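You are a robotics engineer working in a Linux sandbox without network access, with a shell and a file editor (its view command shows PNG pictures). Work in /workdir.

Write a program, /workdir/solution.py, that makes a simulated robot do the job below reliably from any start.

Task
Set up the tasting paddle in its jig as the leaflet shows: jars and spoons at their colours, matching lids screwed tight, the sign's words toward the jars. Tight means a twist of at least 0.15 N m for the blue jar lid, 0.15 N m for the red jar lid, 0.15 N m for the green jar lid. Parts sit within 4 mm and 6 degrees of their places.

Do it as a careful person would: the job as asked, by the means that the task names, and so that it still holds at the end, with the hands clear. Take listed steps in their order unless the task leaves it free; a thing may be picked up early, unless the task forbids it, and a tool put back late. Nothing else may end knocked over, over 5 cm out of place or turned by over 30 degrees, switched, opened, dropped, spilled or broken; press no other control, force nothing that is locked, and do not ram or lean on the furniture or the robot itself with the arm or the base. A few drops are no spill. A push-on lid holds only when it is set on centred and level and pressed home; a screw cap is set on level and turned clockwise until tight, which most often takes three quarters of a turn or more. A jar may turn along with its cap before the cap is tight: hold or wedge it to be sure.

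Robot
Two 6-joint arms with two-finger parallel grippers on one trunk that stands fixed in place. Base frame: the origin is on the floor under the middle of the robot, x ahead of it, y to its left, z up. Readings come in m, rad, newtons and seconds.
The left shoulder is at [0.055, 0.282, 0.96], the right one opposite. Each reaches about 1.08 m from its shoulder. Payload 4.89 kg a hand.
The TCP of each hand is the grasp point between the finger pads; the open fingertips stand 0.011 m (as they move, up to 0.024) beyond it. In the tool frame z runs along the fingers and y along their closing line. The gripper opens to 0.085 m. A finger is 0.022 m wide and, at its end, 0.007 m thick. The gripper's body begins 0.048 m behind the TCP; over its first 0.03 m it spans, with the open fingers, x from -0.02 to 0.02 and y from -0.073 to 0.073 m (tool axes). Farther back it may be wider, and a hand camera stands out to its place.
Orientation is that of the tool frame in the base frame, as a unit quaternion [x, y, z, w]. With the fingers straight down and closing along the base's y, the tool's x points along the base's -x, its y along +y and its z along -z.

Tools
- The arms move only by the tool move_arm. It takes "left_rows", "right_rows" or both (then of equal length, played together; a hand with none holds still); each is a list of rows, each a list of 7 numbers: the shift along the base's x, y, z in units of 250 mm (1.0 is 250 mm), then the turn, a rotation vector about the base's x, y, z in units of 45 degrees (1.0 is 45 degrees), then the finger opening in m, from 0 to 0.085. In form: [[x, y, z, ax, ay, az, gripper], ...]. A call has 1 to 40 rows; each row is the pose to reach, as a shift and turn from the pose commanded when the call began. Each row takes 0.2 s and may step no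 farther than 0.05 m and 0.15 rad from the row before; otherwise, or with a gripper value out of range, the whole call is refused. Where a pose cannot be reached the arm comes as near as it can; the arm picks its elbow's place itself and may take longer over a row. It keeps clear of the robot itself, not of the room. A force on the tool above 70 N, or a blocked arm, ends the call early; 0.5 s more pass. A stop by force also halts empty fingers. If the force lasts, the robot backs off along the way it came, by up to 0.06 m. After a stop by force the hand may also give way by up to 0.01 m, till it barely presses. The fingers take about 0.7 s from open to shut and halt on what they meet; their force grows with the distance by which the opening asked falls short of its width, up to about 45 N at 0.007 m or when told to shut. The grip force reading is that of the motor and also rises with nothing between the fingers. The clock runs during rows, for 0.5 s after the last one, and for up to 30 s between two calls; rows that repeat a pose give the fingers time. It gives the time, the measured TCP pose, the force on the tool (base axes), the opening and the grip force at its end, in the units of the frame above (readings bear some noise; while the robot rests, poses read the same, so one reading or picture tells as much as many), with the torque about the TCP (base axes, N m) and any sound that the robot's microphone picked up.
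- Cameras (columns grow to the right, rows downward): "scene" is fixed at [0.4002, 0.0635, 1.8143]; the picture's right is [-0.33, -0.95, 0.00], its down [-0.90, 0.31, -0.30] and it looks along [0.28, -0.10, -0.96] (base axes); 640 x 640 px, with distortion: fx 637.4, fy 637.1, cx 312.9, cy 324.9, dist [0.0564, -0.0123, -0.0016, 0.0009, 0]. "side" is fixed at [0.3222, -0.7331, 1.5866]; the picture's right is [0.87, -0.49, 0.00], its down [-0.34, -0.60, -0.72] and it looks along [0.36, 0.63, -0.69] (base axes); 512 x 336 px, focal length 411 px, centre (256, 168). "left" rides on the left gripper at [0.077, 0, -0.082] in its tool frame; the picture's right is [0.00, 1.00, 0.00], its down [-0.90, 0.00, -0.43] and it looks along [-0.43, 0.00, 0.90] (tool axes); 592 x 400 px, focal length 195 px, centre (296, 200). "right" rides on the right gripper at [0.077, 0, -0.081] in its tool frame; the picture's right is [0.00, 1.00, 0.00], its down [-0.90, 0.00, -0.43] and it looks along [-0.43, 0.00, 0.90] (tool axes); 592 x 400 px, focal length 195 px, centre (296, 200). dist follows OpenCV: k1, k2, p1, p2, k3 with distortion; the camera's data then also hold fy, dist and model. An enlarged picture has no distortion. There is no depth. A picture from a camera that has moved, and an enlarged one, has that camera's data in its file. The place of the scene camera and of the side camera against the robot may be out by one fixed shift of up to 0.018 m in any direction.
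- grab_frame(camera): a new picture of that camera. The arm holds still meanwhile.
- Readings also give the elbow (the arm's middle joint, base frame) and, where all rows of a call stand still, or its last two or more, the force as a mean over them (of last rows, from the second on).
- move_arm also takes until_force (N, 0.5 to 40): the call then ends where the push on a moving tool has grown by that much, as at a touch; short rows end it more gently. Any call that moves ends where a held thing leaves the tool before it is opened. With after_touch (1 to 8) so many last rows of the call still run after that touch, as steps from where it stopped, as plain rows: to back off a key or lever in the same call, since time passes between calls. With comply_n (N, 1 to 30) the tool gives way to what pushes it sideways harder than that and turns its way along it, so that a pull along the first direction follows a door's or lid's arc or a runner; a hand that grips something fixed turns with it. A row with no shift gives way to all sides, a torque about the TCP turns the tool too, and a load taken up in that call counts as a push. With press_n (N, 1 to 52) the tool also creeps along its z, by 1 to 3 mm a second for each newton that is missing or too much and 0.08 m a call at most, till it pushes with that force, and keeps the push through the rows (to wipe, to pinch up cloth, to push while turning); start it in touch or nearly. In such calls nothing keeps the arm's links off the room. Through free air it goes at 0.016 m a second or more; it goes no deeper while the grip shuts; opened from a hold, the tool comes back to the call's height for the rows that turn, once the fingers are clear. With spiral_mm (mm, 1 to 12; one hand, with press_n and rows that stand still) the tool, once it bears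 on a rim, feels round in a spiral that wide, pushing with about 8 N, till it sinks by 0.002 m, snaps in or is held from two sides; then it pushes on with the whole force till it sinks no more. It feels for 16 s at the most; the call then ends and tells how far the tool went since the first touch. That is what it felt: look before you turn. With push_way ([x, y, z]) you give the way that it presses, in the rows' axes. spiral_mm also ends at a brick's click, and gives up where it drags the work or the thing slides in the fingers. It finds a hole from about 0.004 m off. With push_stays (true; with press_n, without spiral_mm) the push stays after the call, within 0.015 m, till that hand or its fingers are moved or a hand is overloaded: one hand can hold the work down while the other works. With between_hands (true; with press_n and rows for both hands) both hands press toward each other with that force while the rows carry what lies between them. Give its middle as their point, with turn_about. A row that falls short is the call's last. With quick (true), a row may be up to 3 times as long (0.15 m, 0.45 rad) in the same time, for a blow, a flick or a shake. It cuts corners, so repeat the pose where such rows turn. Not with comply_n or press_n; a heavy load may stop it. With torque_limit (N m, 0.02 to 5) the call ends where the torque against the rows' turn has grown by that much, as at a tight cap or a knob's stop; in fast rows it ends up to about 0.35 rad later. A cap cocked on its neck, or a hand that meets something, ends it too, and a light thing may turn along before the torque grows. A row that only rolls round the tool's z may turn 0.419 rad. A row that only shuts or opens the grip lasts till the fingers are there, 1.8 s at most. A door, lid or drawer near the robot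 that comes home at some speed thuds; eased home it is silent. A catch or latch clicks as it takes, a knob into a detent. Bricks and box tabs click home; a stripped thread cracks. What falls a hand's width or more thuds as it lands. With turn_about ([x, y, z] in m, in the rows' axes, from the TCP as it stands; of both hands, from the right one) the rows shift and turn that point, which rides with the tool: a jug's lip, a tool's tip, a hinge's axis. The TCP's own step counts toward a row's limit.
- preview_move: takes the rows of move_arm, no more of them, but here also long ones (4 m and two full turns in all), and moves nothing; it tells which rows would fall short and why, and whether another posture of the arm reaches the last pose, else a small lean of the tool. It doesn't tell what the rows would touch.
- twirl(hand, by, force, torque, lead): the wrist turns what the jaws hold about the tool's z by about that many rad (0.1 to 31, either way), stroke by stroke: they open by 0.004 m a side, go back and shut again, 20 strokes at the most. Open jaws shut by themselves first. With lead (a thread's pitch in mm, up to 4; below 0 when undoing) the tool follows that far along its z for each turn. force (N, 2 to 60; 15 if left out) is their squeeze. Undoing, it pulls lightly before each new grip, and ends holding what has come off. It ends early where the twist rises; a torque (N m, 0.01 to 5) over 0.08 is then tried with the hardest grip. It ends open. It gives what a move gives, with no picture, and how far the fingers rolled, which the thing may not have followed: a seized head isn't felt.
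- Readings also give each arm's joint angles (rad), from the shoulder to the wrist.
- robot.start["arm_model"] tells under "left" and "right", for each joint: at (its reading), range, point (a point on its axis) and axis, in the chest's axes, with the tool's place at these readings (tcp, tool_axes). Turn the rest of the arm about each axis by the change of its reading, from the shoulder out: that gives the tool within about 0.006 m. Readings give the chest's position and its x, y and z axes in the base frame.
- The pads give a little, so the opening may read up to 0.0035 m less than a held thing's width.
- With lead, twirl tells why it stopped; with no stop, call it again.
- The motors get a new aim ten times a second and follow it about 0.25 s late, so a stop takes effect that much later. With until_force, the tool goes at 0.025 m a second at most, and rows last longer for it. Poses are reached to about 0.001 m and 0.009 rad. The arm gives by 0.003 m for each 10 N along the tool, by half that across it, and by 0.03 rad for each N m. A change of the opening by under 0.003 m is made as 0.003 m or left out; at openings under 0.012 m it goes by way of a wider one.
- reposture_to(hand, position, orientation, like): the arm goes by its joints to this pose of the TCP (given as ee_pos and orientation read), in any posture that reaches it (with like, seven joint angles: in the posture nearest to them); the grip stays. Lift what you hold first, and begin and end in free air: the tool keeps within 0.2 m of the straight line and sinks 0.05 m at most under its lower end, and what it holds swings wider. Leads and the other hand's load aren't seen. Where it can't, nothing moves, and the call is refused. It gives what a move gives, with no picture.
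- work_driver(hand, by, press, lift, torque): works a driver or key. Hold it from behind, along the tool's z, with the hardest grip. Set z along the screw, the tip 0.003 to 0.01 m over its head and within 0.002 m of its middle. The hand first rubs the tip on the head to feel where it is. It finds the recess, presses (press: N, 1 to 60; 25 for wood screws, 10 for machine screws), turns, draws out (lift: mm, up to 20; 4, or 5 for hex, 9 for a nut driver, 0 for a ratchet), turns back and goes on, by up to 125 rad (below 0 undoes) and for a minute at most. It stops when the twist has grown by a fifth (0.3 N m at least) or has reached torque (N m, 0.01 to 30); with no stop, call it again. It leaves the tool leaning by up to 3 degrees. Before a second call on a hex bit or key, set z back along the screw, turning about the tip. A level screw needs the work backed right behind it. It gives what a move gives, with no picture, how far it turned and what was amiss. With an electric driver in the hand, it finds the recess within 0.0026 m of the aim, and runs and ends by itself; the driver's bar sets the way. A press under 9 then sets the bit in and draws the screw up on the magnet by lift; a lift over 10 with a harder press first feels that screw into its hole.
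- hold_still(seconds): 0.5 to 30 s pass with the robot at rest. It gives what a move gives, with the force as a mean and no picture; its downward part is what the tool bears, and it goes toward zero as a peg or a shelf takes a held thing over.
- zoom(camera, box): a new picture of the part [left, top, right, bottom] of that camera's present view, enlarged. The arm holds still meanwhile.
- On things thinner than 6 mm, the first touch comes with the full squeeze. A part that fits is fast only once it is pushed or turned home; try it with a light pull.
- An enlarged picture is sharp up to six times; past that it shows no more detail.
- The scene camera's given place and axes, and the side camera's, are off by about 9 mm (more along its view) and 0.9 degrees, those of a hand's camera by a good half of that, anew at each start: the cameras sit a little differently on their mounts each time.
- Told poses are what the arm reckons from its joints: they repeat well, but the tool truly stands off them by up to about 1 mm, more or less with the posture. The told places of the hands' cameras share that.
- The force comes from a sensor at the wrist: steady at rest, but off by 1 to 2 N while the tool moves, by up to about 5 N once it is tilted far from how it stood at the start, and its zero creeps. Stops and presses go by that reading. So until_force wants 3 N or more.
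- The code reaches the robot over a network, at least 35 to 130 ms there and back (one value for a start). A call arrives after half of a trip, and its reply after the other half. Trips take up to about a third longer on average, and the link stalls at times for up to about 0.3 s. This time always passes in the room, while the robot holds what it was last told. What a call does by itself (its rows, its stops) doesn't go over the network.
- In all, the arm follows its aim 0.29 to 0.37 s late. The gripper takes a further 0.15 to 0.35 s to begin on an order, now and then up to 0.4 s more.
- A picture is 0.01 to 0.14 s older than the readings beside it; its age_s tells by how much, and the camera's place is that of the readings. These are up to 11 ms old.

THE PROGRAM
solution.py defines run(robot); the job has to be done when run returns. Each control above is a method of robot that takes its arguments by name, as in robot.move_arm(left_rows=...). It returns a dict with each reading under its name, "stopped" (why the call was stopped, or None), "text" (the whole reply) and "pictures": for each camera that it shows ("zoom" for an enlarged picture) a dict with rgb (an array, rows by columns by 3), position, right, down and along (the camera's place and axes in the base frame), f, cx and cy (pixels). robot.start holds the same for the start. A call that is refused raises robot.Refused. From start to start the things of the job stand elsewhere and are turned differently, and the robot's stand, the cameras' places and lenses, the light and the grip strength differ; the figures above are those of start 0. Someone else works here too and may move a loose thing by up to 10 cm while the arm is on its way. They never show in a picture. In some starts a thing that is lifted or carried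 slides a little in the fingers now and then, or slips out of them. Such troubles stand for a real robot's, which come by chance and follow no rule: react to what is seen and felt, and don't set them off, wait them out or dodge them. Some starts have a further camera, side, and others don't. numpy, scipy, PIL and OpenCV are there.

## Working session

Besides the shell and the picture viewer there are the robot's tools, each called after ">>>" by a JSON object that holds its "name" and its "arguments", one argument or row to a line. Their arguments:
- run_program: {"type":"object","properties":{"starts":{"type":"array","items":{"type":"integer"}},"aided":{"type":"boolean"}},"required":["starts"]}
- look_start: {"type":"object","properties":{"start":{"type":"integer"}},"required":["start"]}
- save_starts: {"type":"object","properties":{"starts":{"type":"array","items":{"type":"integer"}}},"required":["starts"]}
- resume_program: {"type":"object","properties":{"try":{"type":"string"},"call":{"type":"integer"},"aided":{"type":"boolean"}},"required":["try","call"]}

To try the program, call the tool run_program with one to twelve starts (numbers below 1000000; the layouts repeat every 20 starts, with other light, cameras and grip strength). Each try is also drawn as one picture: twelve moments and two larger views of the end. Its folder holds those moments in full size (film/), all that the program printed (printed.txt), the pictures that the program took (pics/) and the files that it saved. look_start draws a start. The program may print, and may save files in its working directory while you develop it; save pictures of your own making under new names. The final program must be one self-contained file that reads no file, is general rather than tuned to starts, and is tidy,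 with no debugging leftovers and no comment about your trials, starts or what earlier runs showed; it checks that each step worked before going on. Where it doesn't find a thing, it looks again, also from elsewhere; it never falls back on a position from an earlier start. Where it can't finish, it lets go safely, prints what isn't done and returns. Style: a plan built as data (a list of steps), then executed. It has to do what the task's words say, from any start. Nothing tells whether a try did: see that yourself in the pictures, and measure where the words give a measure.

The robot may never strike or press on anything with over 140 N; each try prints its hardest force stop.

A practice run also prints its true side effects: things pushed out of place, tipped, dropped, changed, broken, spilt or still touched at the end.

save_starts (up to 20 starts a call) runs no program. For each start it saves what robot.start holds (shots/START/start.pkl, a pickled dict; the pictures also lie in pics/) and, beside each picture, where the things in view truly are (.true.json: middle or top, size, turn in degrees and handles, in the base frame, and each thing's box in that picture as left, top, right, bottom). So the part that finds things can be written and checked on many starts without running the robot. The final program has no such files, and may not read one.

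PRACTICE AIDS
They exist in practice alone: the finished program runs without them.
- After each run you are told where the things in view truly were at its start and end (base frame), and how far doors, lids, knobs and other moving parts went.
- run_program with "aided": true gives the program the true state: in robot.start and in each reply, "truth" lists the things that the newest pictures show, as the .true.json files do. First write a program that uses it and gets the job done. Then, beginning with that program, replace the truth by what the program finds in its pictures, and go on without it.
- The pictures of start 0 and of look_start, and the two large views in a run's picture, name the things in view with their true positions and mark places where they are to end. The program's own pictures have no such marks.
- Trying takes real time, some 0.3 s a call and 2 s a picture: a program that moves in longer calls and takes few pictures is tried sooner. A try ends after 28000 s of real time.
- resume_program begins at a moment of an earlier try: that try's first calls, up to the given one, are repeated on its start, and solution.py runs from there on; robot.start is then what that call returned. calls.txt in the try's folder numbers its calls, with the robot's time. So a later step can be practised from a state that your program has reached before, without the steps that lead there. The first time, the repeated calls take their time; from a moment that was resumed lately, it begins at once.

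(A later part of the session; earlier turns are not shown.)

```bash
cd /workdir && cat src/e_bench.py src/f_moves.py
```

```text
# ---------------------------------------------------------------- what stands where

REACHES = (0.004, 0.003, 0.002, 0.0014, 0.001)
GOOD_FIT = 0.6


def fit_pose(model, views, guess, spreads, reaches, frame=None):
    """A thing's pose near a guess, and how well it fits in each view. The spreads are along the frame's axes."""
    frame = pose(guess[:3, 3]) if frame is None else frame
    befores, after = [inverse(view.pose) @ frame for view in views], inverse(frame) @ guess

    def placing(numbers):
        moved = nudge(numbers) @ after
        return [before @ moved for before in befores]

    numbers, shares = fit_edges(views, model.outline, placing, spreads, reaches)
    return frame @ nudge(numbers) @ after, shares


class Bench:
    """The paddle, the loose parts and what the pictures tell of them."""

    def __init__(self, paddle):
        self.paddle = paddle
        self.parts = {part.name: part for part in
                      [kind(colour) for kind in (Lid, Spoon) for colour in COLOUR_LEVELS] + [Sign()] +
                      [Jar(colour) for colour in COLOUR_LEVELS]}
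        self.holders = {}

    def bodies(self, *left_out):
        """Whatever stands on the board or the table."""
        bodies = list(self.holders.values()) + ([] if self.paddle in left_out else self.paddle.bodies())
        for part in self.parts.values():
            if part.pose is not None and part not in left_out:
                bodies += part.bodies()
        return bodies

    def obstacles(self, *left_out):
        return Solids(self.paddle.surroundings() + self.bodies(*left_out))

    def screen(self, views, *left_out):
        """Tell the views what may hide a thing in them."""
        for view in views:
            view.screen = Solids(view.hands + self.bodies(*left_out))

    def in_work_area(self, point):
        x, y, z = carry(inverse(self.paddle.pose), point)
        return -0.32 < x < 0.17 and abs(y) < 0.6 and TABLE - 0.01 < z < 0.1

    def in_seat(self, part):
        """Whether a part stands where only its seat can be holding it."""
        off = (part.pose - part.seat(self.paddle))[:3, 3]
        return length(off[:2]) < 0.006 and abs(off[2]) < 0.008 and tilt_of(part.pose) < 10 * DEG

    def shown(self, part, view, where):
        """The share of a part's outline that the view would show."""
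        points = part.outline(carry(inverse(where), view.eye)).points
        return view.sees(carry(where, points)).mean() if len(points) else 0.0

    def settle(self, part, where):
        """Note where a part is, and the holder in which it must be standing."""
        part.pose = part.tidy(where)
        standing = self.paddle.ground(where[:3, 3]) + part.half_height
        if abs(part.pose[2, 2]) == 1 and abs(where[2, 3] - standing) < 0.006:
            part.pose[2, 3] = standing
        away = length((where[:3, 3] - part.seat(self.paddle)[:3, 3])[:2]) > 0.1
        if part.holder is not None and tilt_of(where) < 10 * DEG and away:
            self.holders[part.name] = carry(pose(where[:3, 3]) @ turn(Z * yaw_of(where)), part.holder)

    def fit_resting(self, part, views, guesses):
        """The best fit near any of the guesses, and its quality."""
        shifts = box(np.arange(-7, 8) * 0.002, np.arange(-7, 8) * 0.002, (0,))
        ranked = []
        for guess in guesses:
            scores = sum(contrast(view, part, guess, shifts) for view in views)
            ranked.append((scores.max(), pose(shifts[scores.argmax()]) @ guess))
        ranked.sort(key=lambda entry: -entry[0])
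        if part.holder is not None and tilt_of(ranked[0][1]) < 10 * DEG:
            for view in views:
                view.screen = Solids(view.hands + self.bodies(part) + [carry(ranked[0][1], part.holder)])
        spreads = (0.005, 0.005, 0.005) + ((0.15, 0.15, 0.15) if part.holder is None else (0.04, 0.04, 0.15))
        best, quality = None, -1.0
        for rank, (_, guess) in enumerate(ranked[:12]):
            if rank >= 4 and not 0.4 < quality < 0.8:
                break
            where, shares = fit_pose(part, views, guess, spreads, REACHES)
            if np.mean(shares) > quality:
                best, quality = where, float(np.mean(shares))
        if isinstance(part, RoundPart) and quality > 0.4:
            where, shares = fit_pose(part, views, best @ UPSIDE_DOWN, spreads, REACHES)
            if np.mean(shares) > quality + 0.06 * best[2, 2]:
                return where, float(np.mean(shares))
        return best, quality

    def guesses(self, part, view, pixel):
        """The ways in which a part could be resting to show as a patch around a pixel."""
        seat = part.seat(self.paddle)
        if length(view.on_level(pixel, seat[2, 3]) - seat[:3, 3]) < 0.04:
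            yield seat
        on_paddle = self.paddle.ground(view.on_level(pixel, self.paddle.pose[2, 3] + 0.02)) == self.paddle.pose[2, 3]
        for rest, level in product(part.rests, (BOARD, 0, JAR_TOP) if on_paddle else (BOARD,)):
            where = self.paddle.pose @ shift(z=level) @ rest
            where[:3, 3] = view.on_level(pixel, where[2, 3])
            edges = part.outline(carry(inverse(where), view.eye))
            if len(edges.points):
                middle = carry(where, edges.points[edges.channels == part.colour].mean(0))
                where[:3, 3] += view.on_level(pixel, middle[2]) - middle
                if self.in_work_area(where[:3, 3]):
                    yield where

    def refit(self, part, views):
        """Fit a part where it was last seen. Gives whether it is still there."""
        self.screen(views, part)
        guesses = [part.pose] + ([] if part.holder is not None else
                                 [pose(part.pose[:3, 3], rest[:3, :3]) for rest in part.rests[1:]])
        where, quality = self.fit_resting(part, views, guesses)
        if quality > part.good_fit:
            self.settle(part, where)
        return quality > part.good_fit

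    def observe(self, views):
        """Check the loose parts that the views should show, and find out what other coloured patches are."""
        unsure = []
        for part in self.parts.values():
            if part.seated:
                continue
            self.screen(views, part)
            if part.pose is not None and min(self.shown(part, view, part.pose) for view in views) > 0.6:
                if self.refit(part, views):
                    continue
                part.lose()
            unsure.append(part)
        for colour, view in product(COLOUR_LEVELS, views):
            while self.identify([part for part in unsure if part.colour == colour], view, views, unsure):
                pass

    def identify(self, candidates, view, views, unsure):
        """Find one of the candidates, all of one colour, among the patches that nothing known explains."""
        if not candidates:
            return False
        colour = candidates[0].colour
        known = self.paddle.patches(colour) + [body for part in self.parts.values() for body in
                                               (part.bodies() if part.colour == colour and part.pose is not None else [])]
        for pixel, _ in view.blobs(colour, self.paddle.pose[2, 3], Solids(known))[:6]:
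            fits = []
            for part in candidates:
                self.screen(views, part)
                guesses = list(self.guesses(part, view, pixel))
                if guesses:
                    where, quality = self.fit_resting(part, views, guesses)
                    if quality > part.good_fit and min(self.shown(part, each, where) for each in views) > 0.5:
                        fits.append((quality, part, where))
            if fits:
                _, part, where = max(fits, key=lambda fit: fit[0])
                self.settle(part, where)
                unsure.remove(part)
                return True
        return False

    def follow(self, views):
        """Keep up with the paddle if it has been pushed a little."""
        self.screen(views, self.paddle)
        where, shares = fit_pose(self.paddle, views, self.paddle.pose, (0.006, 0.006, 1e-4, 1e-4, 1e-4, 0.01),
                                 (0.012, 0.009, 0.006) + REACHES[:3])
        if np.mean(shares) > GOOD_FIT and length((where - self.paddle.pose)[:3, 3]) > 0.003:
            moved, self.paddle.pose = where @ inverse(self.paddle.pose), where
            for part in self.parts.values():
                if part.seated:
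                    part.pose = moved @ part.pose

    def anchor(self, view, in_the_way=()):
        """Put a view's pose right by the paddle, so that a part can be measured against its seat."""
        view.screen = Solids([*view.hands, *in_the_way, *self.bodies(self.paddle)])
        fits = [fit_pose(self.paddle, [view], self.paddle.pose, [spread] * 3 + [0.002] * 3, wider + REACHES)
                for spread, wider in ((0.0015, ()), (0.003, (0.009, 0.006)))]
        where, (share,) = max(fits, key=lambda fit: fit[1])
        if share > 0.4:
            view.pose = self.paddle.pose @ inverse(where) @ view.pose
        return share > 0.4


# ---------------------------------------------------------------- moving and looking

TRUNK = box((-0.3, 0.19), (-0.5, 0.5), (0, 1.1))
# Detours: how far the hand draws back toward the shoulder at either end of a way, and how far it rises.
PULLS = [(0, 0), (0.06, 0), (0, 0.06), (0.06, 0.06), (0.14, 0), (0, 0.14), (0.14, 0.14)]
RISES = [0, 0.02, 0.04, 0.065, 0.09, 0.14]
# Where to search, from the paddle's middle, and the way from which to look.
STATIONS = [(-0.05, 0.28, 0), (-0.05, -0.28, 0), (-0.2, 0.25, -60), (-0.2, -0.25, 60), (-0.12, 0.0, 0),
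            (-0.08, 0.42, 40), (-0.08, -0.42, -40), (0.03, 0.12, 0), (0.03, -0.12, 0), (-0.1, 0.25, 80), (-0.1, -0.25, -80)]


class Worker:
    """Both arms, with clear moves and looks over the bench."""

    def __init__(self, robot):
        self.robot = robot
        self.arms = [Arm(robot, "left"), Arm(robot, "right")]
        self.bench = None
        self.trunk = Solids([TRUNK])

    def other(self, arm):
        return self.arms[arm is self.arms[0]]

    def nearest(self, point):
        """The arm on a point's side of the paddle."""
        return self.arms[int(point[1] < self.bench.paddle.pose[1, 3] / 2)]

    def room(self, arm, tool, obstacles, points):
        """The gap that the arm keeps in a tool pose, and its joint angles; the gap is -1 if it is out of reach."""
        placed = carry(tool, points)
        gap = obstacles.gap(placed)
        joints = arm.solve(tool) if gap > 0 else None
        if joints is None:
            return -1.0, None
        spine = arm.spine(joints)
        return min(gap, obstacles.gap(spine) - 0.06, self.trunk.gap(placed), 0.64 - np.abs(spine[:, 1]).max()), joints

    def clear_ways(self, arm, target):
        """The corners of clear ways to a tool pose, the lowest first; the last one passes high over everything."""
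        ends, points = (arm.goal, target), arm.points()
        shoulder = carry(arm.chest, arm.model["point"][0])

        def over(rise, pulls):
            level = max(end[2, 3] for end in ends) + rise
            return [ends[0], *(shift(*(pull * unit((shoulder - end[:3, 3])[:2])), level - end[2, 3]) @ end
                               for end, pull in zip(ends, pulls)), ends[1]]

        if self.bench is not None:
            obstacles = self.bench.obstacles()
            for corners in [ends] + [over(rise, pulls) for pulls, rise in product(PULLS, RISES)]:
                on_the_way = [each for a, b in zip(corners, corners[1:]) for each in arm.line(a, b, 0.1, 0.4)]
                if all(arm.solve(each, 0.2) is not None for each in on_the_way) and self.is_clear(corners, points, obstacles):
                    yield corners
        yield over(max(0.0, 1.02 - max(end[2, 3] for end in ends)), (0.0, 0.0))

    def try_travel(self, arm, target):
        """Go to a tool pose, if there is a way. Gives whether there was."""
        if np.allclose(arm.goal, target, atol=1e-3):
            return True
        for corners in islice(self.clear_ways(arm, target), 8):
            poses = [each for a, b in zip(corners, corners[1:]) if not np.allclose(a, b, atol=1e-4)
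                     for each in arm.line(a, b, 0.035 if arm.load is None else 0.025)]
            if arm.can_play(poses):
                stopped = arm.play(poses + [target])
                if stopped:
                    raise Trouble(f"the {arm.side} arm was stopped on its way: {stopped}")
                return True
        return False

    def travel(self, arm, target):
        if not self.try_travel(arm, target):
            raise Trouble(f"the {arm.side} arm found no way")

    @staticmethod
    def is_clear(corners, points, obstacles):
        """Whether a way keeps a good gap, which near its ends need be no more than it is there."""
        ends = [(end[:3, 3], obstacles.gap(carry(end, points)) - 0.003) for end in (corners[0], corners[-1])]
        for a, b in zip(corners, corners[1:]):
            for tool in Arm.line(a, b, 0.015):
                wanted = min([0.016] + [gap + 0.2 * length(tool[:3, 3] - place) for place, gap in ends])
                if obstacles.gap(carry(tool, points)) < wanted:
                    return False
        return True

    def park(self, arm):
        if not np.allclose(arm.goal, arm.rest, atol=0.01):
            self.travel(arm, arm.rest)

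    def viewpoints(self, arm, target, ways, slants, distance, *left_out):
        """Tool poses, by the way they look, from which the camera has a free sight of a point."""
        other = self.other(arm)
        hand = [carry(other.goal, piece) for piece in hand_pieces(other.opening)]
        obstacles, sight = self.bench.obstacles(), Solids(self.bench.bodies(self.bench.paddle, *left_out) + hand)
        limbs = np.vstack([other.spine(other.joints), carry(other.goal, other.points()[::20])])
        for way in ways:
            for slant in slants:
                tool = arm.aim(target, way * DEG, slant * DEG, distance)
                gap, joints = self.room(arm, tool, obstacles, arm.points())
                if gap < 0.025 or sight.hide((tool @ arm.mount)[:3, 3], target)[0]:
                    continue
                own = np.vstack([arm.spine(joints), carry(tool, arm.points()[::20])])
                if np.linalg.norm(own[:, None] - limbs, axis=2).min() > 0.15:
                    yield way, tool
                    break

    def look_twice(self, arm, target, radius, distance, way, *left_out):
        """Two views of a point, from either side of a way if they can be had."""
        self.park(self.other(arm))
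        views, used = [], []
        for offsets in ((35, 20, 55, 0, 75, 100, -20), (-35, -20, -55, 0, -75, -100, 55, 75, 100)):
            ways = [way - arm.sign * offset for offset in offsets]
            ways = [each for each in ways if abs(each) < 150 and all(abs(each - taken) > 45 for taken in used)]
            for found, tool in self.viewpoints(arm, target, ways, (46, 36, 55), distance, *left_out):
                if self.try_travel(arm, tool):
                    views.append(arm.look(target, radius))
                    used.append(found)
                    break
        return views

    def search(self, parts):
        """Look where the parts were last seen, then all over the table, until they are found."""
        paddle = self.bench.paddle
        places = [(np.r_[part.last_seen[:2], paddle.pose[2, 3]], way)
                  for part in parts if part.last_seen is not None for way in (0, 50 * np.sign(part.last_seen[1]))]
        for target, way in places + [(paddle.at(x, y, 0), way) for x, y, way in STATIONS]:
            if all(part.pose is not None for part in parts):
                return
            views = self.look_twice(self.nearest(target), target, 0.17, 0.42, way)
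            if len(views) == 2:
                self.bench.observe(views)

    def measure(self, arm, part):
        """Look closely at a loose part. Gives whether it is still about where it was."""
        for way in (0, -50 * arm.sign):
            views = self.look_twice(arm, part.pose[:3, 3], part.half_height + 0.04, 0.26, way, part)
            if len(views) == 2 and self.bench.refit(part, views):
                return True
        part.lose()
        return False

    def spot_paddle(self):
        """Guesses of where the paddle is: from the fixed cameras, then from the hands'."""
        for camera in ("scene", "side"):
            if camera in self.robot.start["pictures"]:
                yield Paddle.find(View(self.robot.grab_frame(camera=camera)["pictures"][camera]))
        for arm, x in product(self.arms, (0.75, 0.65, 0.85)):
            target = np.array([x, 0.03 * arm.sign, PADDLE_LEVEL])
            self.park(self.other(arm))
            self.travel(arm, shift(z=0.05) @ arm.aim(target, 0, 30 * DEG, 0.42))
            yield Paddle.find(arm.look(target, 0.22))

    def calibrate(self, arm):
        """Learn how the hand's camera sits on its mount, and where the paddle is, from views of the paddle."""
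        self.park(self.other(arm))
        paddle, views = self.bench.paddle, []
        for way, slant, distance in ((0, 22, 0.29), (-40, 42, 0.3), (-90, 26, 0.28), (0, 48, 0.32), (0, 6, 0.27),
                                     (50, 20, 0.28), (90, -8, 0.28)):
            target = paddle.at(-0.015, 0, 0)
            for _, tool in self.viewpoints(arm, target, [way * arm.sign], (slant, slant + 10), distance):
                if self.try_travel(arm, tool):
                    views.append(arm.look(target, 0.105 if abs(way) < 45 else 0.13))
                    if len(views) == 1:
                        paddle = Paddle.find(views[0]) or paddle
        if len(views) < 4:
            return None

        def placing(numbers):
            where = paddle.pose @ nudge(np.r_[numbers[6:9], 0, 0, numbers[9]])
            return [inverse(view.told @ nudge(numbers[:6])) @ where for view in views]

        numbers, shares = fit_edges(views, paddle.outline, placing, [0.006] * 3 + [0.012] * 3 + [0.01] * 3 + [0.02],
                                    (0.018, 0.014, 0.01, 0.008, 0.006, 0.004, 0.003, 0.002, 0.0015, 0.0015))
        if np.median(shares) < GOOD_FIT:
            return None
        arm.mount_error = nudge(numbers[:6])
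        paddle.pose = paddle.pose @ nudge(np.r_[numbers[6:9], 0, 0, numbers[9]])
        for view in views:
            view.pose = view.told @ arm.mount_error
        arm.white = np.median(np.vstack([paddle.white(view) for view in views]), 0)
        return paddle
```

```bash
cd /workdir && cat src/g_job.py src/h_plan.py
```

```text
# ---------------------------------------------------------------- the job

APPROACH = 0.05         # how far back the hand waits before it takes a part
HOVER = 0.014           # how far over its seat's rim a part is measured
TIGHT = 0.19            # N m at the wrist as the mean of four strokes, safely above the 0.15 that a lid needs
TIGHTENING = [(11, 12), (12, 14), (12, 16), (13, 16)]      # N down and N sideways, round by round
PITCH = 0.004           # of the lids' thread, which is one turn long
ATTEMPTS = 9

# Carrying a part from an origin to a target with one of its grasps.
Move = namedtuple("Move", "cost arm number width opening origin grasp target")


class Job(Worker):
    """The steps of the plan. Each raises Trouble if it can't be done."""

    def find_paddle(self):
        for arm in self.arms:
            self.park(arm)
        for guess in self.spot_paddle():
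            if guess is None:
                continue
            self.bench = Bench(guess)
            found = []
            for arm in self.arms:
                paddle = self.calibrate(arm)
                if paddle is None:
                    break
                self.bench.paddle = paddle
                found.append(paddle.pose[:3, 3])
            else:
                paddle.pose[:3, 3] = np.mean(found, 0)
                return
            self.bench = None
        raise Trouble("the paddle was not found")

    def survey(self):
        self.search(self.bench.parts.values())

    def install(self, name):
        """Bring a part to its seat, and start over from wherever it is if that fails."""
        part, troubles = self.bench.parts[name], []
        for _ in range(ATTEMPTS):
            try:
                self.attempt(part)
            except Trouble as trouble:
                print(f"{name}: {trouble}")
                troubles.append(trouble)
                self.let_go()
            if part.seated:
                return
            if sum(isinstance(trouble, DeadEnd) for trouble in troubles) == 2:
                break
        raise Trouble(troubles[-1] if troubles else "it did not get to its seat")

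    def attempt(self, part):
        """Move a part once: to its seat, or to a place from which it can be taken there."""
        self.search([part])
        if part.pose is None:
            raise DeadEnd("it was not found")
        arm = self.nearest(part.pose[:3, 3])
        if not self.measure(arm, part):
            raise Trouble("it is no longer where it was")
        in_seat = self.bench.in_seat(part)
        if in_seat and not isinstance(part, Lid):
            return self.confirm(arm, part)
        move, direct = self.route(part, arm)
        arm = move.arm
        self.grab(part, move)
        if not in_seat:
            self.lift(arm)
            if not direct:
                return self.put_down(arm, move.target)
            self.insert(arm, move.target)
        if isinstance(part, Lid):
            self.screw(arm)
        self.release(arm)
        return self.confirm(arm, part)

    # ---- choosing how to take a part

    def rate(self, arm, tool, width, headroom, obstacles, margins):
        """The cost of holding a part in a tool pose, and the opening with which to come or go."""
        yaw = yaw_of(tool @ inverse(pointing()))
        if abs(yaw) > 140 * DEG or tool[2, 2] > -0.45:
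            return np.inf, None
        shut = obstacles.gap(carry(tool, hand_points(round(1000 * width))))
        if shut < 0.001:
            return np.inf, None
        best = np.inf, None
        for rank, margin in enumerate(margins):
            points = hand_points(round(1000 * (width + 2 * margin)))
            gap, joints = self.room(arm, tool, obstacles, np.vstack([points, points[::3] - Z * APPROACH / 2]))
            if gap > 0.001 and arm.solve(shift(z=headroom) @ tool) is not None:
                cost = (rank + 0.3 * abs(yaw) + 4 * max(0.0, 0.75 - joints[3]) + 400 * max(0.0, 0.005 - gap))
                best = min(best, (cost, width + 2 * margin))
                if gap > 0.005:
                    break
        return best

    def route(self, part, preferred):
        """The next move on a part's shortest route to its seat, by way of free spots if need be."""
        obstacles, grasps = self.bench.obstacles(part), list(part.grasps())
        places = {"start": part.pose, "seat": part.seat(self.bench.paddle), **dict(enumerate(self.free_spots(part)))}

        @lru_cache(maxsize=None)
        def hold(place, arm, number):
            (tool, width, _), margins = grasps[number], (0.005,) if place == "seat" else (0.009, 0.005)
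            return min(((*self.rate(arm, where @ tool, width, part.headroom, obstacles, margins), where)
                        for where in (places[place] @ turn(Z * angle) for angle in part.turns)), key=lambda entry: entry[0])

        def move(start, end):
            best = Move(np.inf, *[None] * 7)
            straight = end == "seat" and isinstance(part, Lid)
            for arm, (number, (tool, width, cost)) in product(self.arms, enumerate(grasps[:1] if straight else grasps)):
                cost += 3 * (arm is not preferred) + 0.5 * part.taken.count((arm, number))
                if cost < best.cost and cost + hold(start, arm, number)[0] < best.cost:
                    (taking, opening, origin), (leaving, _, target) = hold(start, arm, number), hold(end, arm, number)
                    if cost + taking + leaving < best.cost:
                        best = Move(cost + taking + leaving, arm, number, width, opening, origin, tool, target)
            return best

        goals, others = ["seat"], list(places)[2:]
        while goals:
            best = min((move("start", goal) for goal in goals), key=lambda each: each.cost)
            if best.arm is not None:
                part.taken.append((best.arm, best.number))
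                return best, goals == ["seat"]
            goals = [spot for spot in others if any(move(spot, goal).arm for goal in goals)]
            others = [spot for spot in others if spot not in goals]
        raise DeadEnd("there is no way to take it")

    def free_spots(self, part):
        """Poses on the board in front of the paddle in which a part can be left, two for each stance."""
        others, row = Solids(self.bench.bodies(part)), self.bench.paddle.rows[part.colour]
        places = [self.bench.paddle.pose @ shift(-0.135, y, BOARD)
                  for y in sorted(np.linspace(-0.15, 0.15, 7), key=lambda y: abs(y - row / 2))]
        return [spot for stance in part.stances for spot in
                [place @ stance for place in places if others.gap(carry(place @ stance, part.points)) > 0.025][:2]]

    # ---- taking and leaving

    def grab(self, part, move):
        arm, tool = move.arm, move.origin @ move.grasp
        self.park(self.other(arm))
        arm.set_grip(move.opening)
        self.travel(arm, tool @ shift(z=-APPROACH))
        self.last_look(arm, part)
        if isinstance(part, Spoon) and tilt_of(part.pose) > 45 * DEG:
            arm.go(tool @ shift(z=-0.008), step=0.006, until_force=6)
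            arm.go(shift(z=-0.004) @ tool, step=0.001, until_force=4)
            arm.go(shift(z=0.001) @ arm.goal)
        else:
            arm.go(tool, step=0.006, until_force=6)
        if length((arm.goal - tool)[:3, 3]) > 0.004:
            arm.go(tool @ shift(z=-APPROACH), step=0.015)
            raise Trouble("the fingers met something on the way down")
        if not arm.close_on(move.width):
            arm.set_grip(move.opening)
            arm.go(tool @ shift(z=-APPROACH), step=0.015)
            raise Trouble("the fingers did not close on it")
        arm.load, arm.origin, part.pose = (part, inverse(arm.goal) @ move.origin), move.origin, None

    def lift(self, arm):
        up = arm.origin[:3, 2] if tilt_of(arm.origin) < 10 * DEG else Z
        arm.go(pose(up * (0.015 + arm.load[0].sink)) @ arm.goal, step=0.008)
        self.check_load(arm)

    def last_look(self, arm, part):
        """Make sure that a part still lies under the hand."""
        view = arm.look(part.pose[:3, 3], part.half_height + 0.025)
        self.bench.screen([view], part)
        if self.bench.shown(part, view, part.pose) > 0.3:
            where, (share,) = fit_pose(part, [view], part.pose, [0.002] * 3 + [0.03] * 3, REACHES)
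            if share < 0.4 or length((where - part.pose)[:2, 3]) > 0.005:
                part.lose()
                raise Trouble("it was moved")

    @staticmethod
    def check_load(arm):
        part = arm.load[0]
        if arm.opening < 0.4 * part.width:
            raise Trouble("it slipped out of the fingers")

    def release(self, arm):
        """Open the fingers and draw back, leaving the part where it is."""
        part, held = arm.load
        part.pose, arm.load = part.tidy(arm.goal @ held), None
        arm.set_grip(min(WIDE_OPEN, arm.opening + 0.011))
        arm.go(arm.goal @ shift(z=-APPROACH), step=0.012)

    def lower(self, arm, where):
        """Lower the held part to a pose, feeling for the opening if it meets a rim. Gives whether it got there."""
        def left():
            self.check_load(arm)
            return (arm.measured @ held)[2, 3] - where[2, 3]

        part, held = arm.load
        enough = 0.0045 + 0.3 * part.sink
        stopped = arm.go(shift(z=-0.008) @ where @ inverse(held), step=0.0025, until_force=5)
        if left() > 0.0045 or not stopped:
            arm.play([arm.goal] * 8, press_n=7, push_way=[0, 0, -1])
        if left() > enough:
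            arm.play([arm.goal] * 8, press_n=7, push_way=[0, 0, -1], spiral_mm=3)
        return left() < enough

    def put_down(self, arm, *spots):
        """Leave the held part on the first of some spots that the arm can get to."""
        part, held = arm.load
        for spot in spots:
            if self.try_travel(arm, shift(z=0.012 + part.sink) @ spot @ inverse(held)):
                self.lower(arm, spot)
                return self.release(arm)
        raise Trouble("there is no way to put it down")

    @staticmethod
    def as_held(arm, where):
        """A pose for the held part; for a round part, turned as that is now."""
        part, held = arm.load
        return where @ turn(Z * yaw_of(inverse(where) @ arm.goal @ held)) if isinstance(part, RoundPart) else where

    def let_go(self):
        """After a trouble: put back what a hand still holds, and note where a dropped part must be."""
        for arm in self.arms:
            if arm.load is None:
                continue
            part, held = arm.load
            arm.play([arm.goal] * 3)
            try:
                self.check_load(arm)
                if arm.origin is None:
                    self.release(arm)
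                else:
                    self.park(self.other(arm))
                    spots = [spot for spot in self.free_spots(part) if spot[:3, 2] @ (arm.goal @ held)[:3, 2] > 0.85]
                    self.put_down(arm, *(self.as_held(arm, spot) for spot in spots), arm.origin)
            except Trouble:
                if arm.opening >= 0.4 * part.width:
                    arm.go(shift(z=-0.15) @ arm.goal, step=0.004, until_force=4)
                self.release(arm)
                part.lose()

    # ---- seating

    def watch(self, arm, point):
        """Bring the other hand's camera to look at a point under this hand."""
        witness = self.other(arm)
        ways = [-witness.sign * way for way in (0, 15, 30, -15, 45, 60)]
        for distance in (0.4, 0.47, 0.55):
            for _, tool in self.viewpoints(witness, point, ways, (55, 48, 40), distance):
                if self.try_travel(witness, tool):
                    return witness
        return None

    def measure_load(self, arm, witness):
        """Find how the part sits in the fingers, measured against the paddle."""
        part, held = arm.load
        where = arm.goal @ held
        middle = carry(where, -Z * min(part.half_height, 0.035))
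        views = [arm.look(middle, 0.075)]
        if witness is not None:
            views.append(witness.look(middle, 0.075))
            views[1].hands += [carry(arm.goal, piece) for piece in hand_pieces(arm.opening)]
        views = [view for view in views if self.bench.anchor(view, part.bodies(where))] or views
        self.bench.screen(views, part)
        views = [view for view in views if self.bench.shown(part, view, where) > 0.2]
        if not views:
            return
        frame = pose(where[:3, 3], arm.goal[:3, :3])
        steps = np.arange(-7, 8) * 0.002
        shifts = box(steps, (0,), steps) @ frame[:3, :3].T
        ranked = []
        for angle in np.arange(-6, 7) * 4 * DEG:
            guess = frame @ turn(Y * angle) @ inverse(frame) @ where
            scores = sum(contrast(view, part, guess, shifts) for view in views)
            ranked.append((scores.max() - 0.3 * abs(angle), pose(shifts[scores.argmax()]) @ guess))
        ranked.sort(key=lambda entry: -entry[0])
        fits = [fit_pose(part, views, guess, (0.004, 0.002, 0.004, 0.015, 0.06, 0.01), REACHES, pose(guess[:3, 3], frame[:3, :3]))
                for guess in [where] + [guess for _, guess in ranked[:2]]]
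        where, shares = max(fits, key=lambda fit: sum(fit[1]))
        if np.mean(shares) > 0.5:
            arm.load = part, inverse(arm.goal) @ where

    def line_up(self, arm, seat):
        """Hold the part just over its seat, as the cameras see it. Gives the seat, turned as the part is."""
        part = arm.load[0]
        hover = shift(z=part.sink + HOVER + (0.008 if isinstance(part, Lid) else 0))
        self.travel(arm, hover @ seat @ inverse(arm.load[1]))
        self.check_load(arm)
        witness = self.watch(arm, carry(hover @ seat, -Z * part.half_height))
        for _ in range(4):
            self.measure_load(arm, witness)
            seat = self.as_held(arm, seat)
            tool = hover @ seat @ inverse(arm.load[1])
            change = inverse(arm.goal) @ tool
            askew = isinstance(part, Lid) and tilt_of(tool @ pointing()) > 6 * DEG
            if askew or arm.solve(tool, 0.2) is None:
                raise Trouble("it sits askew in the fingers")
            arm.go(tool, step=0.004)
            self.check_load(arm)
            if length(change[:3, 3]) < 0.004 and length(rotation_vector(change)) < 3 * DEG:
                break
        self.park(self.other(arm))
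        if not np.allclose(arm.goal, tool, atol=1e-3):
            arm.go(tool, step=0.004)
        return seat

    def insert(self, arm, seat):
        for _ in range(3):
            seat = self.line_up(arm, seat)
            above = arm.goal[2, 3]
            if self.lower(arm, seat):
                return
            arm.go(shift(z=above - arm.goal[2, 3]) @ arm.goal, step=0.006)
        raise Trouble("it did not go into its seat")

    def screw(self, arm):
        """Run the lid down under a light push, then wedge the jar against its recess and tighten."""
        part, held = arm.load
        middle = (arm.goal @ held)[:3, 3]
        arm.origin = None
        axis = pose(middle)
        seated = (part.seat(self.bench.paddle) @ grasp(0, 0, part.width, part.lowest - 0.001))[2, 3] - PITCH

        def regrip(yaw, height):
            arm.set_grip(part.width + 0.011)
            arm.go(shift(*middle[:2], height) @ pointing(yaw), step=0.01)
            if not arm.close_on(part.width):
                raise Trouble("it is not on its jar")

        def stroke(angle, step, press, aside=0.0):
            arm.play([axis @ turn(-Z * angle * t) @ inverse(axis) @ arm.goal @ shift(y=aside * t)
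                      for t in np.linspace(0, 1, int(angle / step) + 3)[1:]], press_n=press)

        left = 360 * DEG
        while left > 30 * DEG:
            if left < 360 * DEG:
                regrip(min(125 * DEG, left - 60 * DEG), seated + PITCH * left / (360 * DEG))
            angle = min(yaw_of(arm.goal @ pointing()) + 125 * DEG, left)
            stroke(angle, 0.14, 5)
            left -= angle
        for press, wedge in TIGHTENING:
            regrip(60 * DEG, seated)
            stroke(0, 1, press, 0.0004 * wedge)
            twists = []
            while len(twists) < 9 and arm.goal[2, 3] > seated - 0.008:
                missing = wedge + arm.read("ft_force") @ arm.goal[:3, 1]
                stroke(14 * DEG, 0.06, press, np.clip(0.0003 * missing, -0.001, 0.001))
                twists.append(arm.read("wrist_torque")[2])
                if len(twists) >= 5 and np.mean(twists[-4:]) > TIGHT:
                    arm.go(shift(*middle[:2], arm.goal[2, 3] + 0.002) @ pose(axes=arm.goal[:3, :3]), step=0.002)
                    return
        raise Trouble("it did not get tight")

    def confirm(self, arm, part):
        """Look whether a part sits in its seat."""
        def seat():
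            return part.seat(self.bench.paddle) @ shift(z=-PITCH if isinstance(part, Lid) else 0)

        part.pose = seat()
        views = self.look_twice(arm, part.pose[:3, 3] + Z * 0.005, 0.08, 0.28, 0, part)
        if not views:
            raise Trouble("there is no view of its seat")
        self.bench.follow(views)
        for view in views:
            self.bench.anchor(view)
        part.pose = seat()
        self.bench.screen(views, part)
        where, shares = fit_pose(part, views, part.pose, [0.003] * 3 + [0.05] * 3, REACHES)
        off = (where - part.pose)[:3, 3]
        part.seated = np.mean(shares) > 0.5 and length(off) < 0.004 and off[2] < 0.0022 and tilt_of(where) < 5 * DEG
        if not part.seated:
            raise Trouble("it does not sit in its seat")

    def clear_hands(self):
        for arm in self.arms:
            self.park(arm)


# ---------------------------------------------------------------- the plan

# What to call a step, the Job's method, its arguments, and the steps that it needs.
PLAN = [("find the paddle", Job.find_paddle, (), ()),
        ("find the parts", Job.survey, (), ("find the paddle",)),
        *[(f"{colour} jar", Job.install, (f"{colour} jar",), ("find the parts",)) for colour in ("blue", "red", "green")],
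        *[(f"{colour} lid", Job.install, (f"{colour} lid",), (f"{colour} jar",)) for colour in ("blue", "red", "green")],
        *[(f"{colour} spoon", Job.install, (f"{colour} spoon",), ("find the parts",)) for colour in ("blue", "red", "green")],
        ("sign", Job.install, ("sign",), ("find the parts",)),
        ("clear the hands", Job.clear_hands, (), ())]


def run(robot):
    job, undone = Job(robot), {}
    for name, action, arguments, needs in PLAN:
        if any(need in undone for need in needs):
            undone[name] = "an earlier step failed"
            continue
        try:
            action(job, *arguments)
        except (Trouble, robot.Refused) as trouble:
            undone[name] = trouble
    for name, reason in undone.items():
        print(f"Not done: {name} ({reason}).")
    if not undone:
        print("The paddle is set up.")
```

```bash
cd /workdir && cat dev_tail.py t24.py t11.py dv.py ed.py lg.sh; ls
```

```text
# ---- development only
import pickle, time, traceback, builtins
np.set_printoptions(precision=4, suppress=True, linewidth=200)
TRUTH, STATE = {}, {"n": 0, "t": 0, "job": None}
TN = {'jar': '%s sample jar', 'lid': '%s jar lid', 'spoon': '%s tasting spoon'}
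def tname(p): return 'tasting sign' if p.name == 'sign' else TN[p.name.split()[1]] % p.colour
LOG = open("log.txt", "w")
def log(*a): builtins.print(f"[{STATE['n']} {STATE['t']:.0f}]", *a, file=LOG, flush=True)
def print(*a): log("##", *a); builtins.print(f"[{STATE['n']}]", str(a[0])[:110])
def mm(v): return (np.asarray(v) * 1e3).round(1)
def err(part, where):
    t = TRUTH.get(tname(part))
    if t is None or where is None: return None if where is None else (where[:3, 3].round(4), round(tilt_of(where) / DEG, 1))
    return f"{where[:3,3].round(3)} err {mm(where[:3,3]-t['centre'])} tilt {tilt_of(where)/DEG:.1f}/{t['tilt']}"
class Spy:
    def __init__(s, r): s.r, s.start, s.Refused = r, r.start, r.Refused
    def __getattr__(s, k):
        def call(**kw):
            STATE["n"] += 1
            r = getattr(s.r, k)(**kw)
            STATE["t"] = r.get("t", STATE["t"])
            for t in r.get("truth") or []: TRUTH[t["name"]] = t
            if k == "preview_move":
                if "every row" not in r["text"]: log("  preview", r["text"][:170])
                return r
            if r.get("stopped") or r.get("sound") or "push_way" in kw or "spiral_mm" in kw: log("  !", k, {a: b for a, b in kw.items() if 'rows' not in a}, (r.get("stopped") or '')[:75], r.get("sound") or '', [l for l in r["text"].split("\n") if 'spiral' in l or 'felt' in l or 'touch' in l][:1] if "spiral_mm" in kw else '')
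            return r
        return call
def wrap(cls, name, after=None, before=None):
    f = getattr(cls, name)
    def g(self, *a, **k):
        if before: before(self, *a)
        r = f(self, *a, **k)
        if after: after(self, r, *a)
        return r
    setattr(cls, name, g)
def _look(arm, view, *a):
    view.n = STATE["n"]
    ok, jpg = cv2.imencode('.png', view.rgb[..., ::-1])
    b = STATE["job"].bench
    d = {k: v for k, v in view.__dict__.items() if k not in ('rgb', 'maps', 'screen')}
    d.update(png=jpg.tobytes(), side=arm.side, truth=dict(TRUTH), goals=[a.goal for a in STATE["job"].arms], opens=[a.opening for a in STATE["job"].arms],
             loads=[a.load and (a.load[0].name, a.load[1]) for a in STATE["job"].arms],
             bench=b and dict(paddle=b.paddle.pose, rows=b.paddle.rows, holders=dict(b.holders), parts={n: (p.pose, p.seated) for n, p in b.parts.items()}))
    pickle.dump(d, open(f"v{STATE['n']:03d}.pkl", "wb"))
wrap(Arm, "look", _look)
wrap(Worker, "calibrate", lambda s, r, arm: log("calib", arm.side, r and r.pose[:3, 3], r and round(yaw_of(r.pose) / DEG, 2), mm(arm.mount_error[:3, 3]), arm.white))
wrap(Bench, "settle", lambda s, r, part, where: log("  at", part.name, err(part, where)))
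wrap(Job, "route", lambda s, r, part, *a: log("route", part.name, r[0].arm.side, "no", r[0].number, "lean", round(tilt_of(r[0].grasp @ pointing()) / DEG), "pick yaw", round(yaw_of(r[0].origin @ r[0].grasp @ pointing()) / DEG), "place yaw", round(yaw_of(r[0].target @ r[0].grasp @ pointing()) / DEG), "open", round(r[0].opening, 3), "direct" if r[1] else f"relay {r[0].target[:3, 3]} {r[0].target[:3, 2].round(1)}"))
wrap(Job, "watch", lambda s, r, *a: log("  witness", r and r.side, r and r.goal[:3, 3], r and round(yaw_of(r.goal @ pointing()) / DEG)))
def _ml0(s, arm, w): STATE["held"] = arm.load[1]
def _ml(s, r, arm, w):
    d = arm.load[1] @ inverse(STATE["held"])
    log("  held", arm.load[0].name, "shift", mm(arm.load[1][:3, 3] - STATE["held"][:3, 3]), "rot", (rotation_vector(d) / DEG).round(1), err(arm.load[0], arm.goal @ arm.load[1]), STATE.get("shares"))
wrap(Job, "measure_load", _ml, _ml0)
_fp = fit_pose
def fit_pose(model, views, *a, **k):
    r = _fp(model, views, *a, **k)
    STATE["shares"] = np.round(r[1], 2)
    if isinstance(model, Paddle): STATE.setdefault("anch", []).append(f"{mm((r[0]-a[0])[:3,3])} {np.round(r[1],2)}")
    elif traceback.extract_stack(limit=2)[0].name == "confirm": log("confirm", model.name, mm((r[0]-a[0])[:3,3]), round(tilt_of(r[0])/DEG,1), STATE["shares"], err(model, r[0]))
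    return r
def _an(s, r, v, *a): log("    anchor", getattr(v, "n", ""), STATE["anch"][-2:])
wrap(Bench, "anchor", _an)
wrap(Job, "last_look", lambda s, r, arm, part: log("  last look", STATE.get("shares")))
wrap(Job, "lower", lambda s, r, arm, seat: log("  lowered", r, mm((arm.measured @ arm.load[1])[:3, 3] - seat[:3, 3]), arm.read("ft_force")))
def _cf0(s, arm, part): pass
def _fo(s, r, v): log("    follow", STATE["anch"][-1], s.paddle.pose[:3, 3])
wrap(Bench, "follow", _fo)
def _play(arm, r, poses):
    if r == "the arm fell short": log("  SHORT", arm.side, poses[-1][:3, 3], arm.measured[:3, 3])
    if STATE.get("screw"): log("    stroke", len(poses), round(yaw_of(arm.goal @ pointing()) / DEG), arm.measured[:3, 3], arm.read("ft_force"), arm.read("wrist_torque")[2], round(arm.opening, 4))
wrap(Arm, "play", _play)
def _sc1(s, r, arm): STATE["screw"] = False
wrap(Job, "screw", _sc1, lambda s, arm: STATE.update(screw=True))
wrap(Job, "let_go", None, lambda s: STATE.update(screw=False))
_ji = Job.__init__
def _init(s, robot): _ji(s, robot); STATE["job"] = s
Job.__init__ = _init
_run = run
def run(robot):
    for t in robot.start.get("truth") or []: TRUTH[t["name"]] = t
    t0 = time.time()
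    try: _run(Spy(robot))
    except Exception: log(traceback.format_exc()); builtins.print(traceback.format_exc()[-500:])
    log("real", round(time.time() - t0), "cpu", round(time.process_time()))

def restore(robot, rundir, start_no, n):
    import glob, os
    st = pickle.load(open(f"/workdir/shots/{start_no % 20}/start.pkl", "rb"))
    now = robot.start
    files = [f for f in sorted(glob.glob(f"/workdir/runs/{rundir}/v[0-9]*.pkl")) if int(os.path.basename(f)[1:-4]) <= n]
    ds = [pickle.load(open(f, "rb")) for f in files]
    spy = Spy(robot); spy.start = st
    job = Job(spy); STATE["n"] = n
    b = ds[-1]["bench"]; job.bench = B = Bench(Paddle(b["paddle"].copy(), list(b["rows"]))); B.holders = dict(b["holders"])
    for k, (p, s) in b["parts"].items(): B.parts[k].pose, B.parts[k].seated = p, s
    for i, arm in enumerate(job.arms):
        d = [d for d in ds if d["side"] == arm.side][-1]
        arm.mount = inverse(d["goals"][i]) @ d["told"]; arm.mount_error = inverse(d["told"]) @ d["pose"]; arm.white = d["white"]
        arm.reading = now; arm.goal = arm.measured
        ld = ds[-1]["loads"][i]
        arm.load = ld and (B.parts[ld[0]], ld[1]); arm.grip = 0.0 if ld else min(arm.opening, .085)
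    return job
from t11 import *
import time
def chain(j,part):
    for k in range(4):
        t=time.time()
        try: m,direct=j.route(part,j.nearest(part.pose[:3,3]))
        except Trouble as e: print('   ',e,round(time.time()-t,1)); return
        print('   ',m.arm.side,m.number,round(m.cost,1),'pick',round(yaw_of(m.origin@m.grasp@pointing())/DEG),round(tilt_of(m.origin@m.grasp@pointing())/DEG),'place',round(yaw_of(m.target@m.grasp@pointing())/DEG),round(tilt_of(m.target@m.grasp@pointing())/DEG),m.target[:3,3].round(3),m.target[:3,2].round(1),direct,round(time.time()-t,1),'s')
        part.pose=part.tidy(m.target)
        if direct: return
for run,s in (('018_start27',7),('018_start28',8)):
  L=open(f'runs/{run}/log.txt').read()
  import re
  for name,poses in (('green jar',[shift(-.13,.25,BOARD+.022)@turn(Z*y*DEG)@turn(Y*np.pi/2) for y in (0,60,180,-90)]+[shift(-.13,.25,BOARD+.025)@UPSIDE_DOWN]),
                   ('blue lid',[shift(-.1,-.22,BOARD+.007)@UPSIDE_DOWN,shift(-.1,-.22,BOARD+.023)@turn(Y*np.pi/2)]),
                   ('blue spoon',[shift(-.03,-.22,BOARD+.003)@turn(Z*y*DEG)@turn(Y*np.pi/2) for y in (0,60,180,-90)])):
    n=int(re.search(r'\[(\d+) \d+\] route '+name,L)[1])
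    for p in poses:
        j,v=job_of(run,s,[k for k in vlist(run) if k<=n][-1]); B=j.bench; part=B.parts[name]; part.pose=B.paddle.pose@p
        if name=='blue lid':
            for c in ('red','green'): B.parts[c+' lid'].pose=None
        print(run,name,part.pose[:3,3].round(2),part.pose[:3,2].round(1)); chain(j,part)
from dv import *
class R: pass
def job_of(run,s,n):
    r=R(); r.start=pickle.load(open(f'/workdir/shots/{s%20}/start.pkl','rb')); j=Job(r); v=vs(run,[n])[0]; j.bench=bench_of(v)
    for a,g in zip(j.arms,v.goals): a.goal=g
    return j,v
if __name__=='__main__':
  for run,s in (('014_start7',7),('014_start0',0)):
    for n in vlist(run):
        j,v=job_of(run,s,n) if n==vlist(run)[0] else (j,vs(run,[n])[0])
        i=int(v.side=='right')
        e=inverse(v.goals[i]@j.arms[i].mount)@v.told
        d=(v.told@inverse(j.arms[i].mount)-v.goals[i])[:3,3]
        if length(d)>.0015: print(run,n,v.side,v.goals[i][:3,3],(d*1e3).round(1),(rotation_vector(e)/DEG).round(1), (lambda q: q is not None and q[3].round(2))(j.arms[i].solve(v.goals[i])))
        if n>330: break
import os; os.environ["OMP_NUM_THREADS"]=os.environ["OPENBLAS_NUM_THREADS"]="1"
import glob,pickle,os,sys
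from PIL import Image
exec(''.join(open(f).read() for f in sorted(glob.glob('/workdir/src/*.py'))))
np.set_printoptions(precision=4,suppress=True,linewidth=200)
from vis import sheet,pk
def draw(view,outline,T,col=(255,255,0),im=None,r=1):
    im=view.rgb.copy() if im is None else im
    if len(outline.points)==0: return im
    p=carry(T,outline.points)
    for u,ok in zip(view.project(p),view.sees(p)):
        if abs(u).max()<3000: cv2.circle(im,(int(round(u[0]*8)),int(round(u[1]*8))),r*8,col if ok else (255,0,255),-1,cv2.LINE_AA,3)
    return im
def rectv(view,T,xs,ys,res):
    A,B=np.meshgrid(np.arange(xs[1],xs[0],-res)-res/2,np.arange(ys[1],ys[0],-res)-res/2,indexing='ij')
    uv=view.project(carry(T,np.stack([A,B,0*A],-1))).astype(np.float32)
    return cv2.remap(view.rgb,uv,None,cv2.INTER_CUBIC),view.frames(uv)
DS=['008_start0','008_start7','009_start2','009_start4','009_start12','009_start19']
cv2.setNumThreads(1)
def loadv(path):
    d=pickle.load(open(path,'rb'));v=View.__new__(View);v.__dict__.update(d);v.maps={};v.screen=None
    v.rgb=cv2.imdecode(np.frombuffer(d['png'],np.uint8),1)[...,::-1].copy();return v
def bench_of(v):
    b=v.bench;B=Bench(Paddle(b['paddle'].copy(),list(b['rows'])));B.holders=dict(b['holders'])
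    for n,(p,s) in b['parts'].items(): B.parts[n].pose,B.parts[n].seated=p,s
    return B
def vs(run,ns): return [loadv(f'/workdir/runs/{run}/v{n:03d}.pkl') for n in ns]
def vlist(run): return sorted(int(os.path.basename(f)[1:-4]) for f in glob.glob(f'/workdir/runs/{run}/v[0-9]*.pkl'))
def vsheet(run,ns,out='/workdir/tmp/a.png',cols=4,scale=.64):
    ims=[]
    for n,v in zip(ns,vs(run,ns)):
        im=v.rgb.copy();cv2.putText(im,f'{n} {v.side}',(5,24),0,.8,(255,255,0),2);ims.append(im)
    sheet(ims,out,cols,scale)
def sub(f,a,b):
    f='/workdir/'+f; s=open(f).read(); assert s.count(a)==1,(f,s.count(a),a); open(f,'w').write(s.replace(a,b))
#!/bin/bash
# lg.sh run : short log
grep -v -E "anchor|stroke|follow|witness|until_force|  at |last look|calib" /workdir/runs/$1/log.txt | cut -c1-${2:-150}
build.sh
dev_head.py
dev_tail.py
dv.py
e1.py
e2.py
e3.py
e4.py
ed.py
explib.py
kin.py
lg.sh
pics
runs
shots
solution.py
src
src_018
start0
t1.py
t10.py
t11.py
t12.py
t13.py
t14.py
t15.py
t16.py
t16r.py
t17.py
t18.py
t19.py
t1b.py
t2.py
t20.py
t21.py
t22.py
t23.py
t24.py
t3.py
t3b.py
t4.py
t5.py
t6.py
t7.py
t8.py
t9.py
tmp
tr.py
vis.py
x1.py
```

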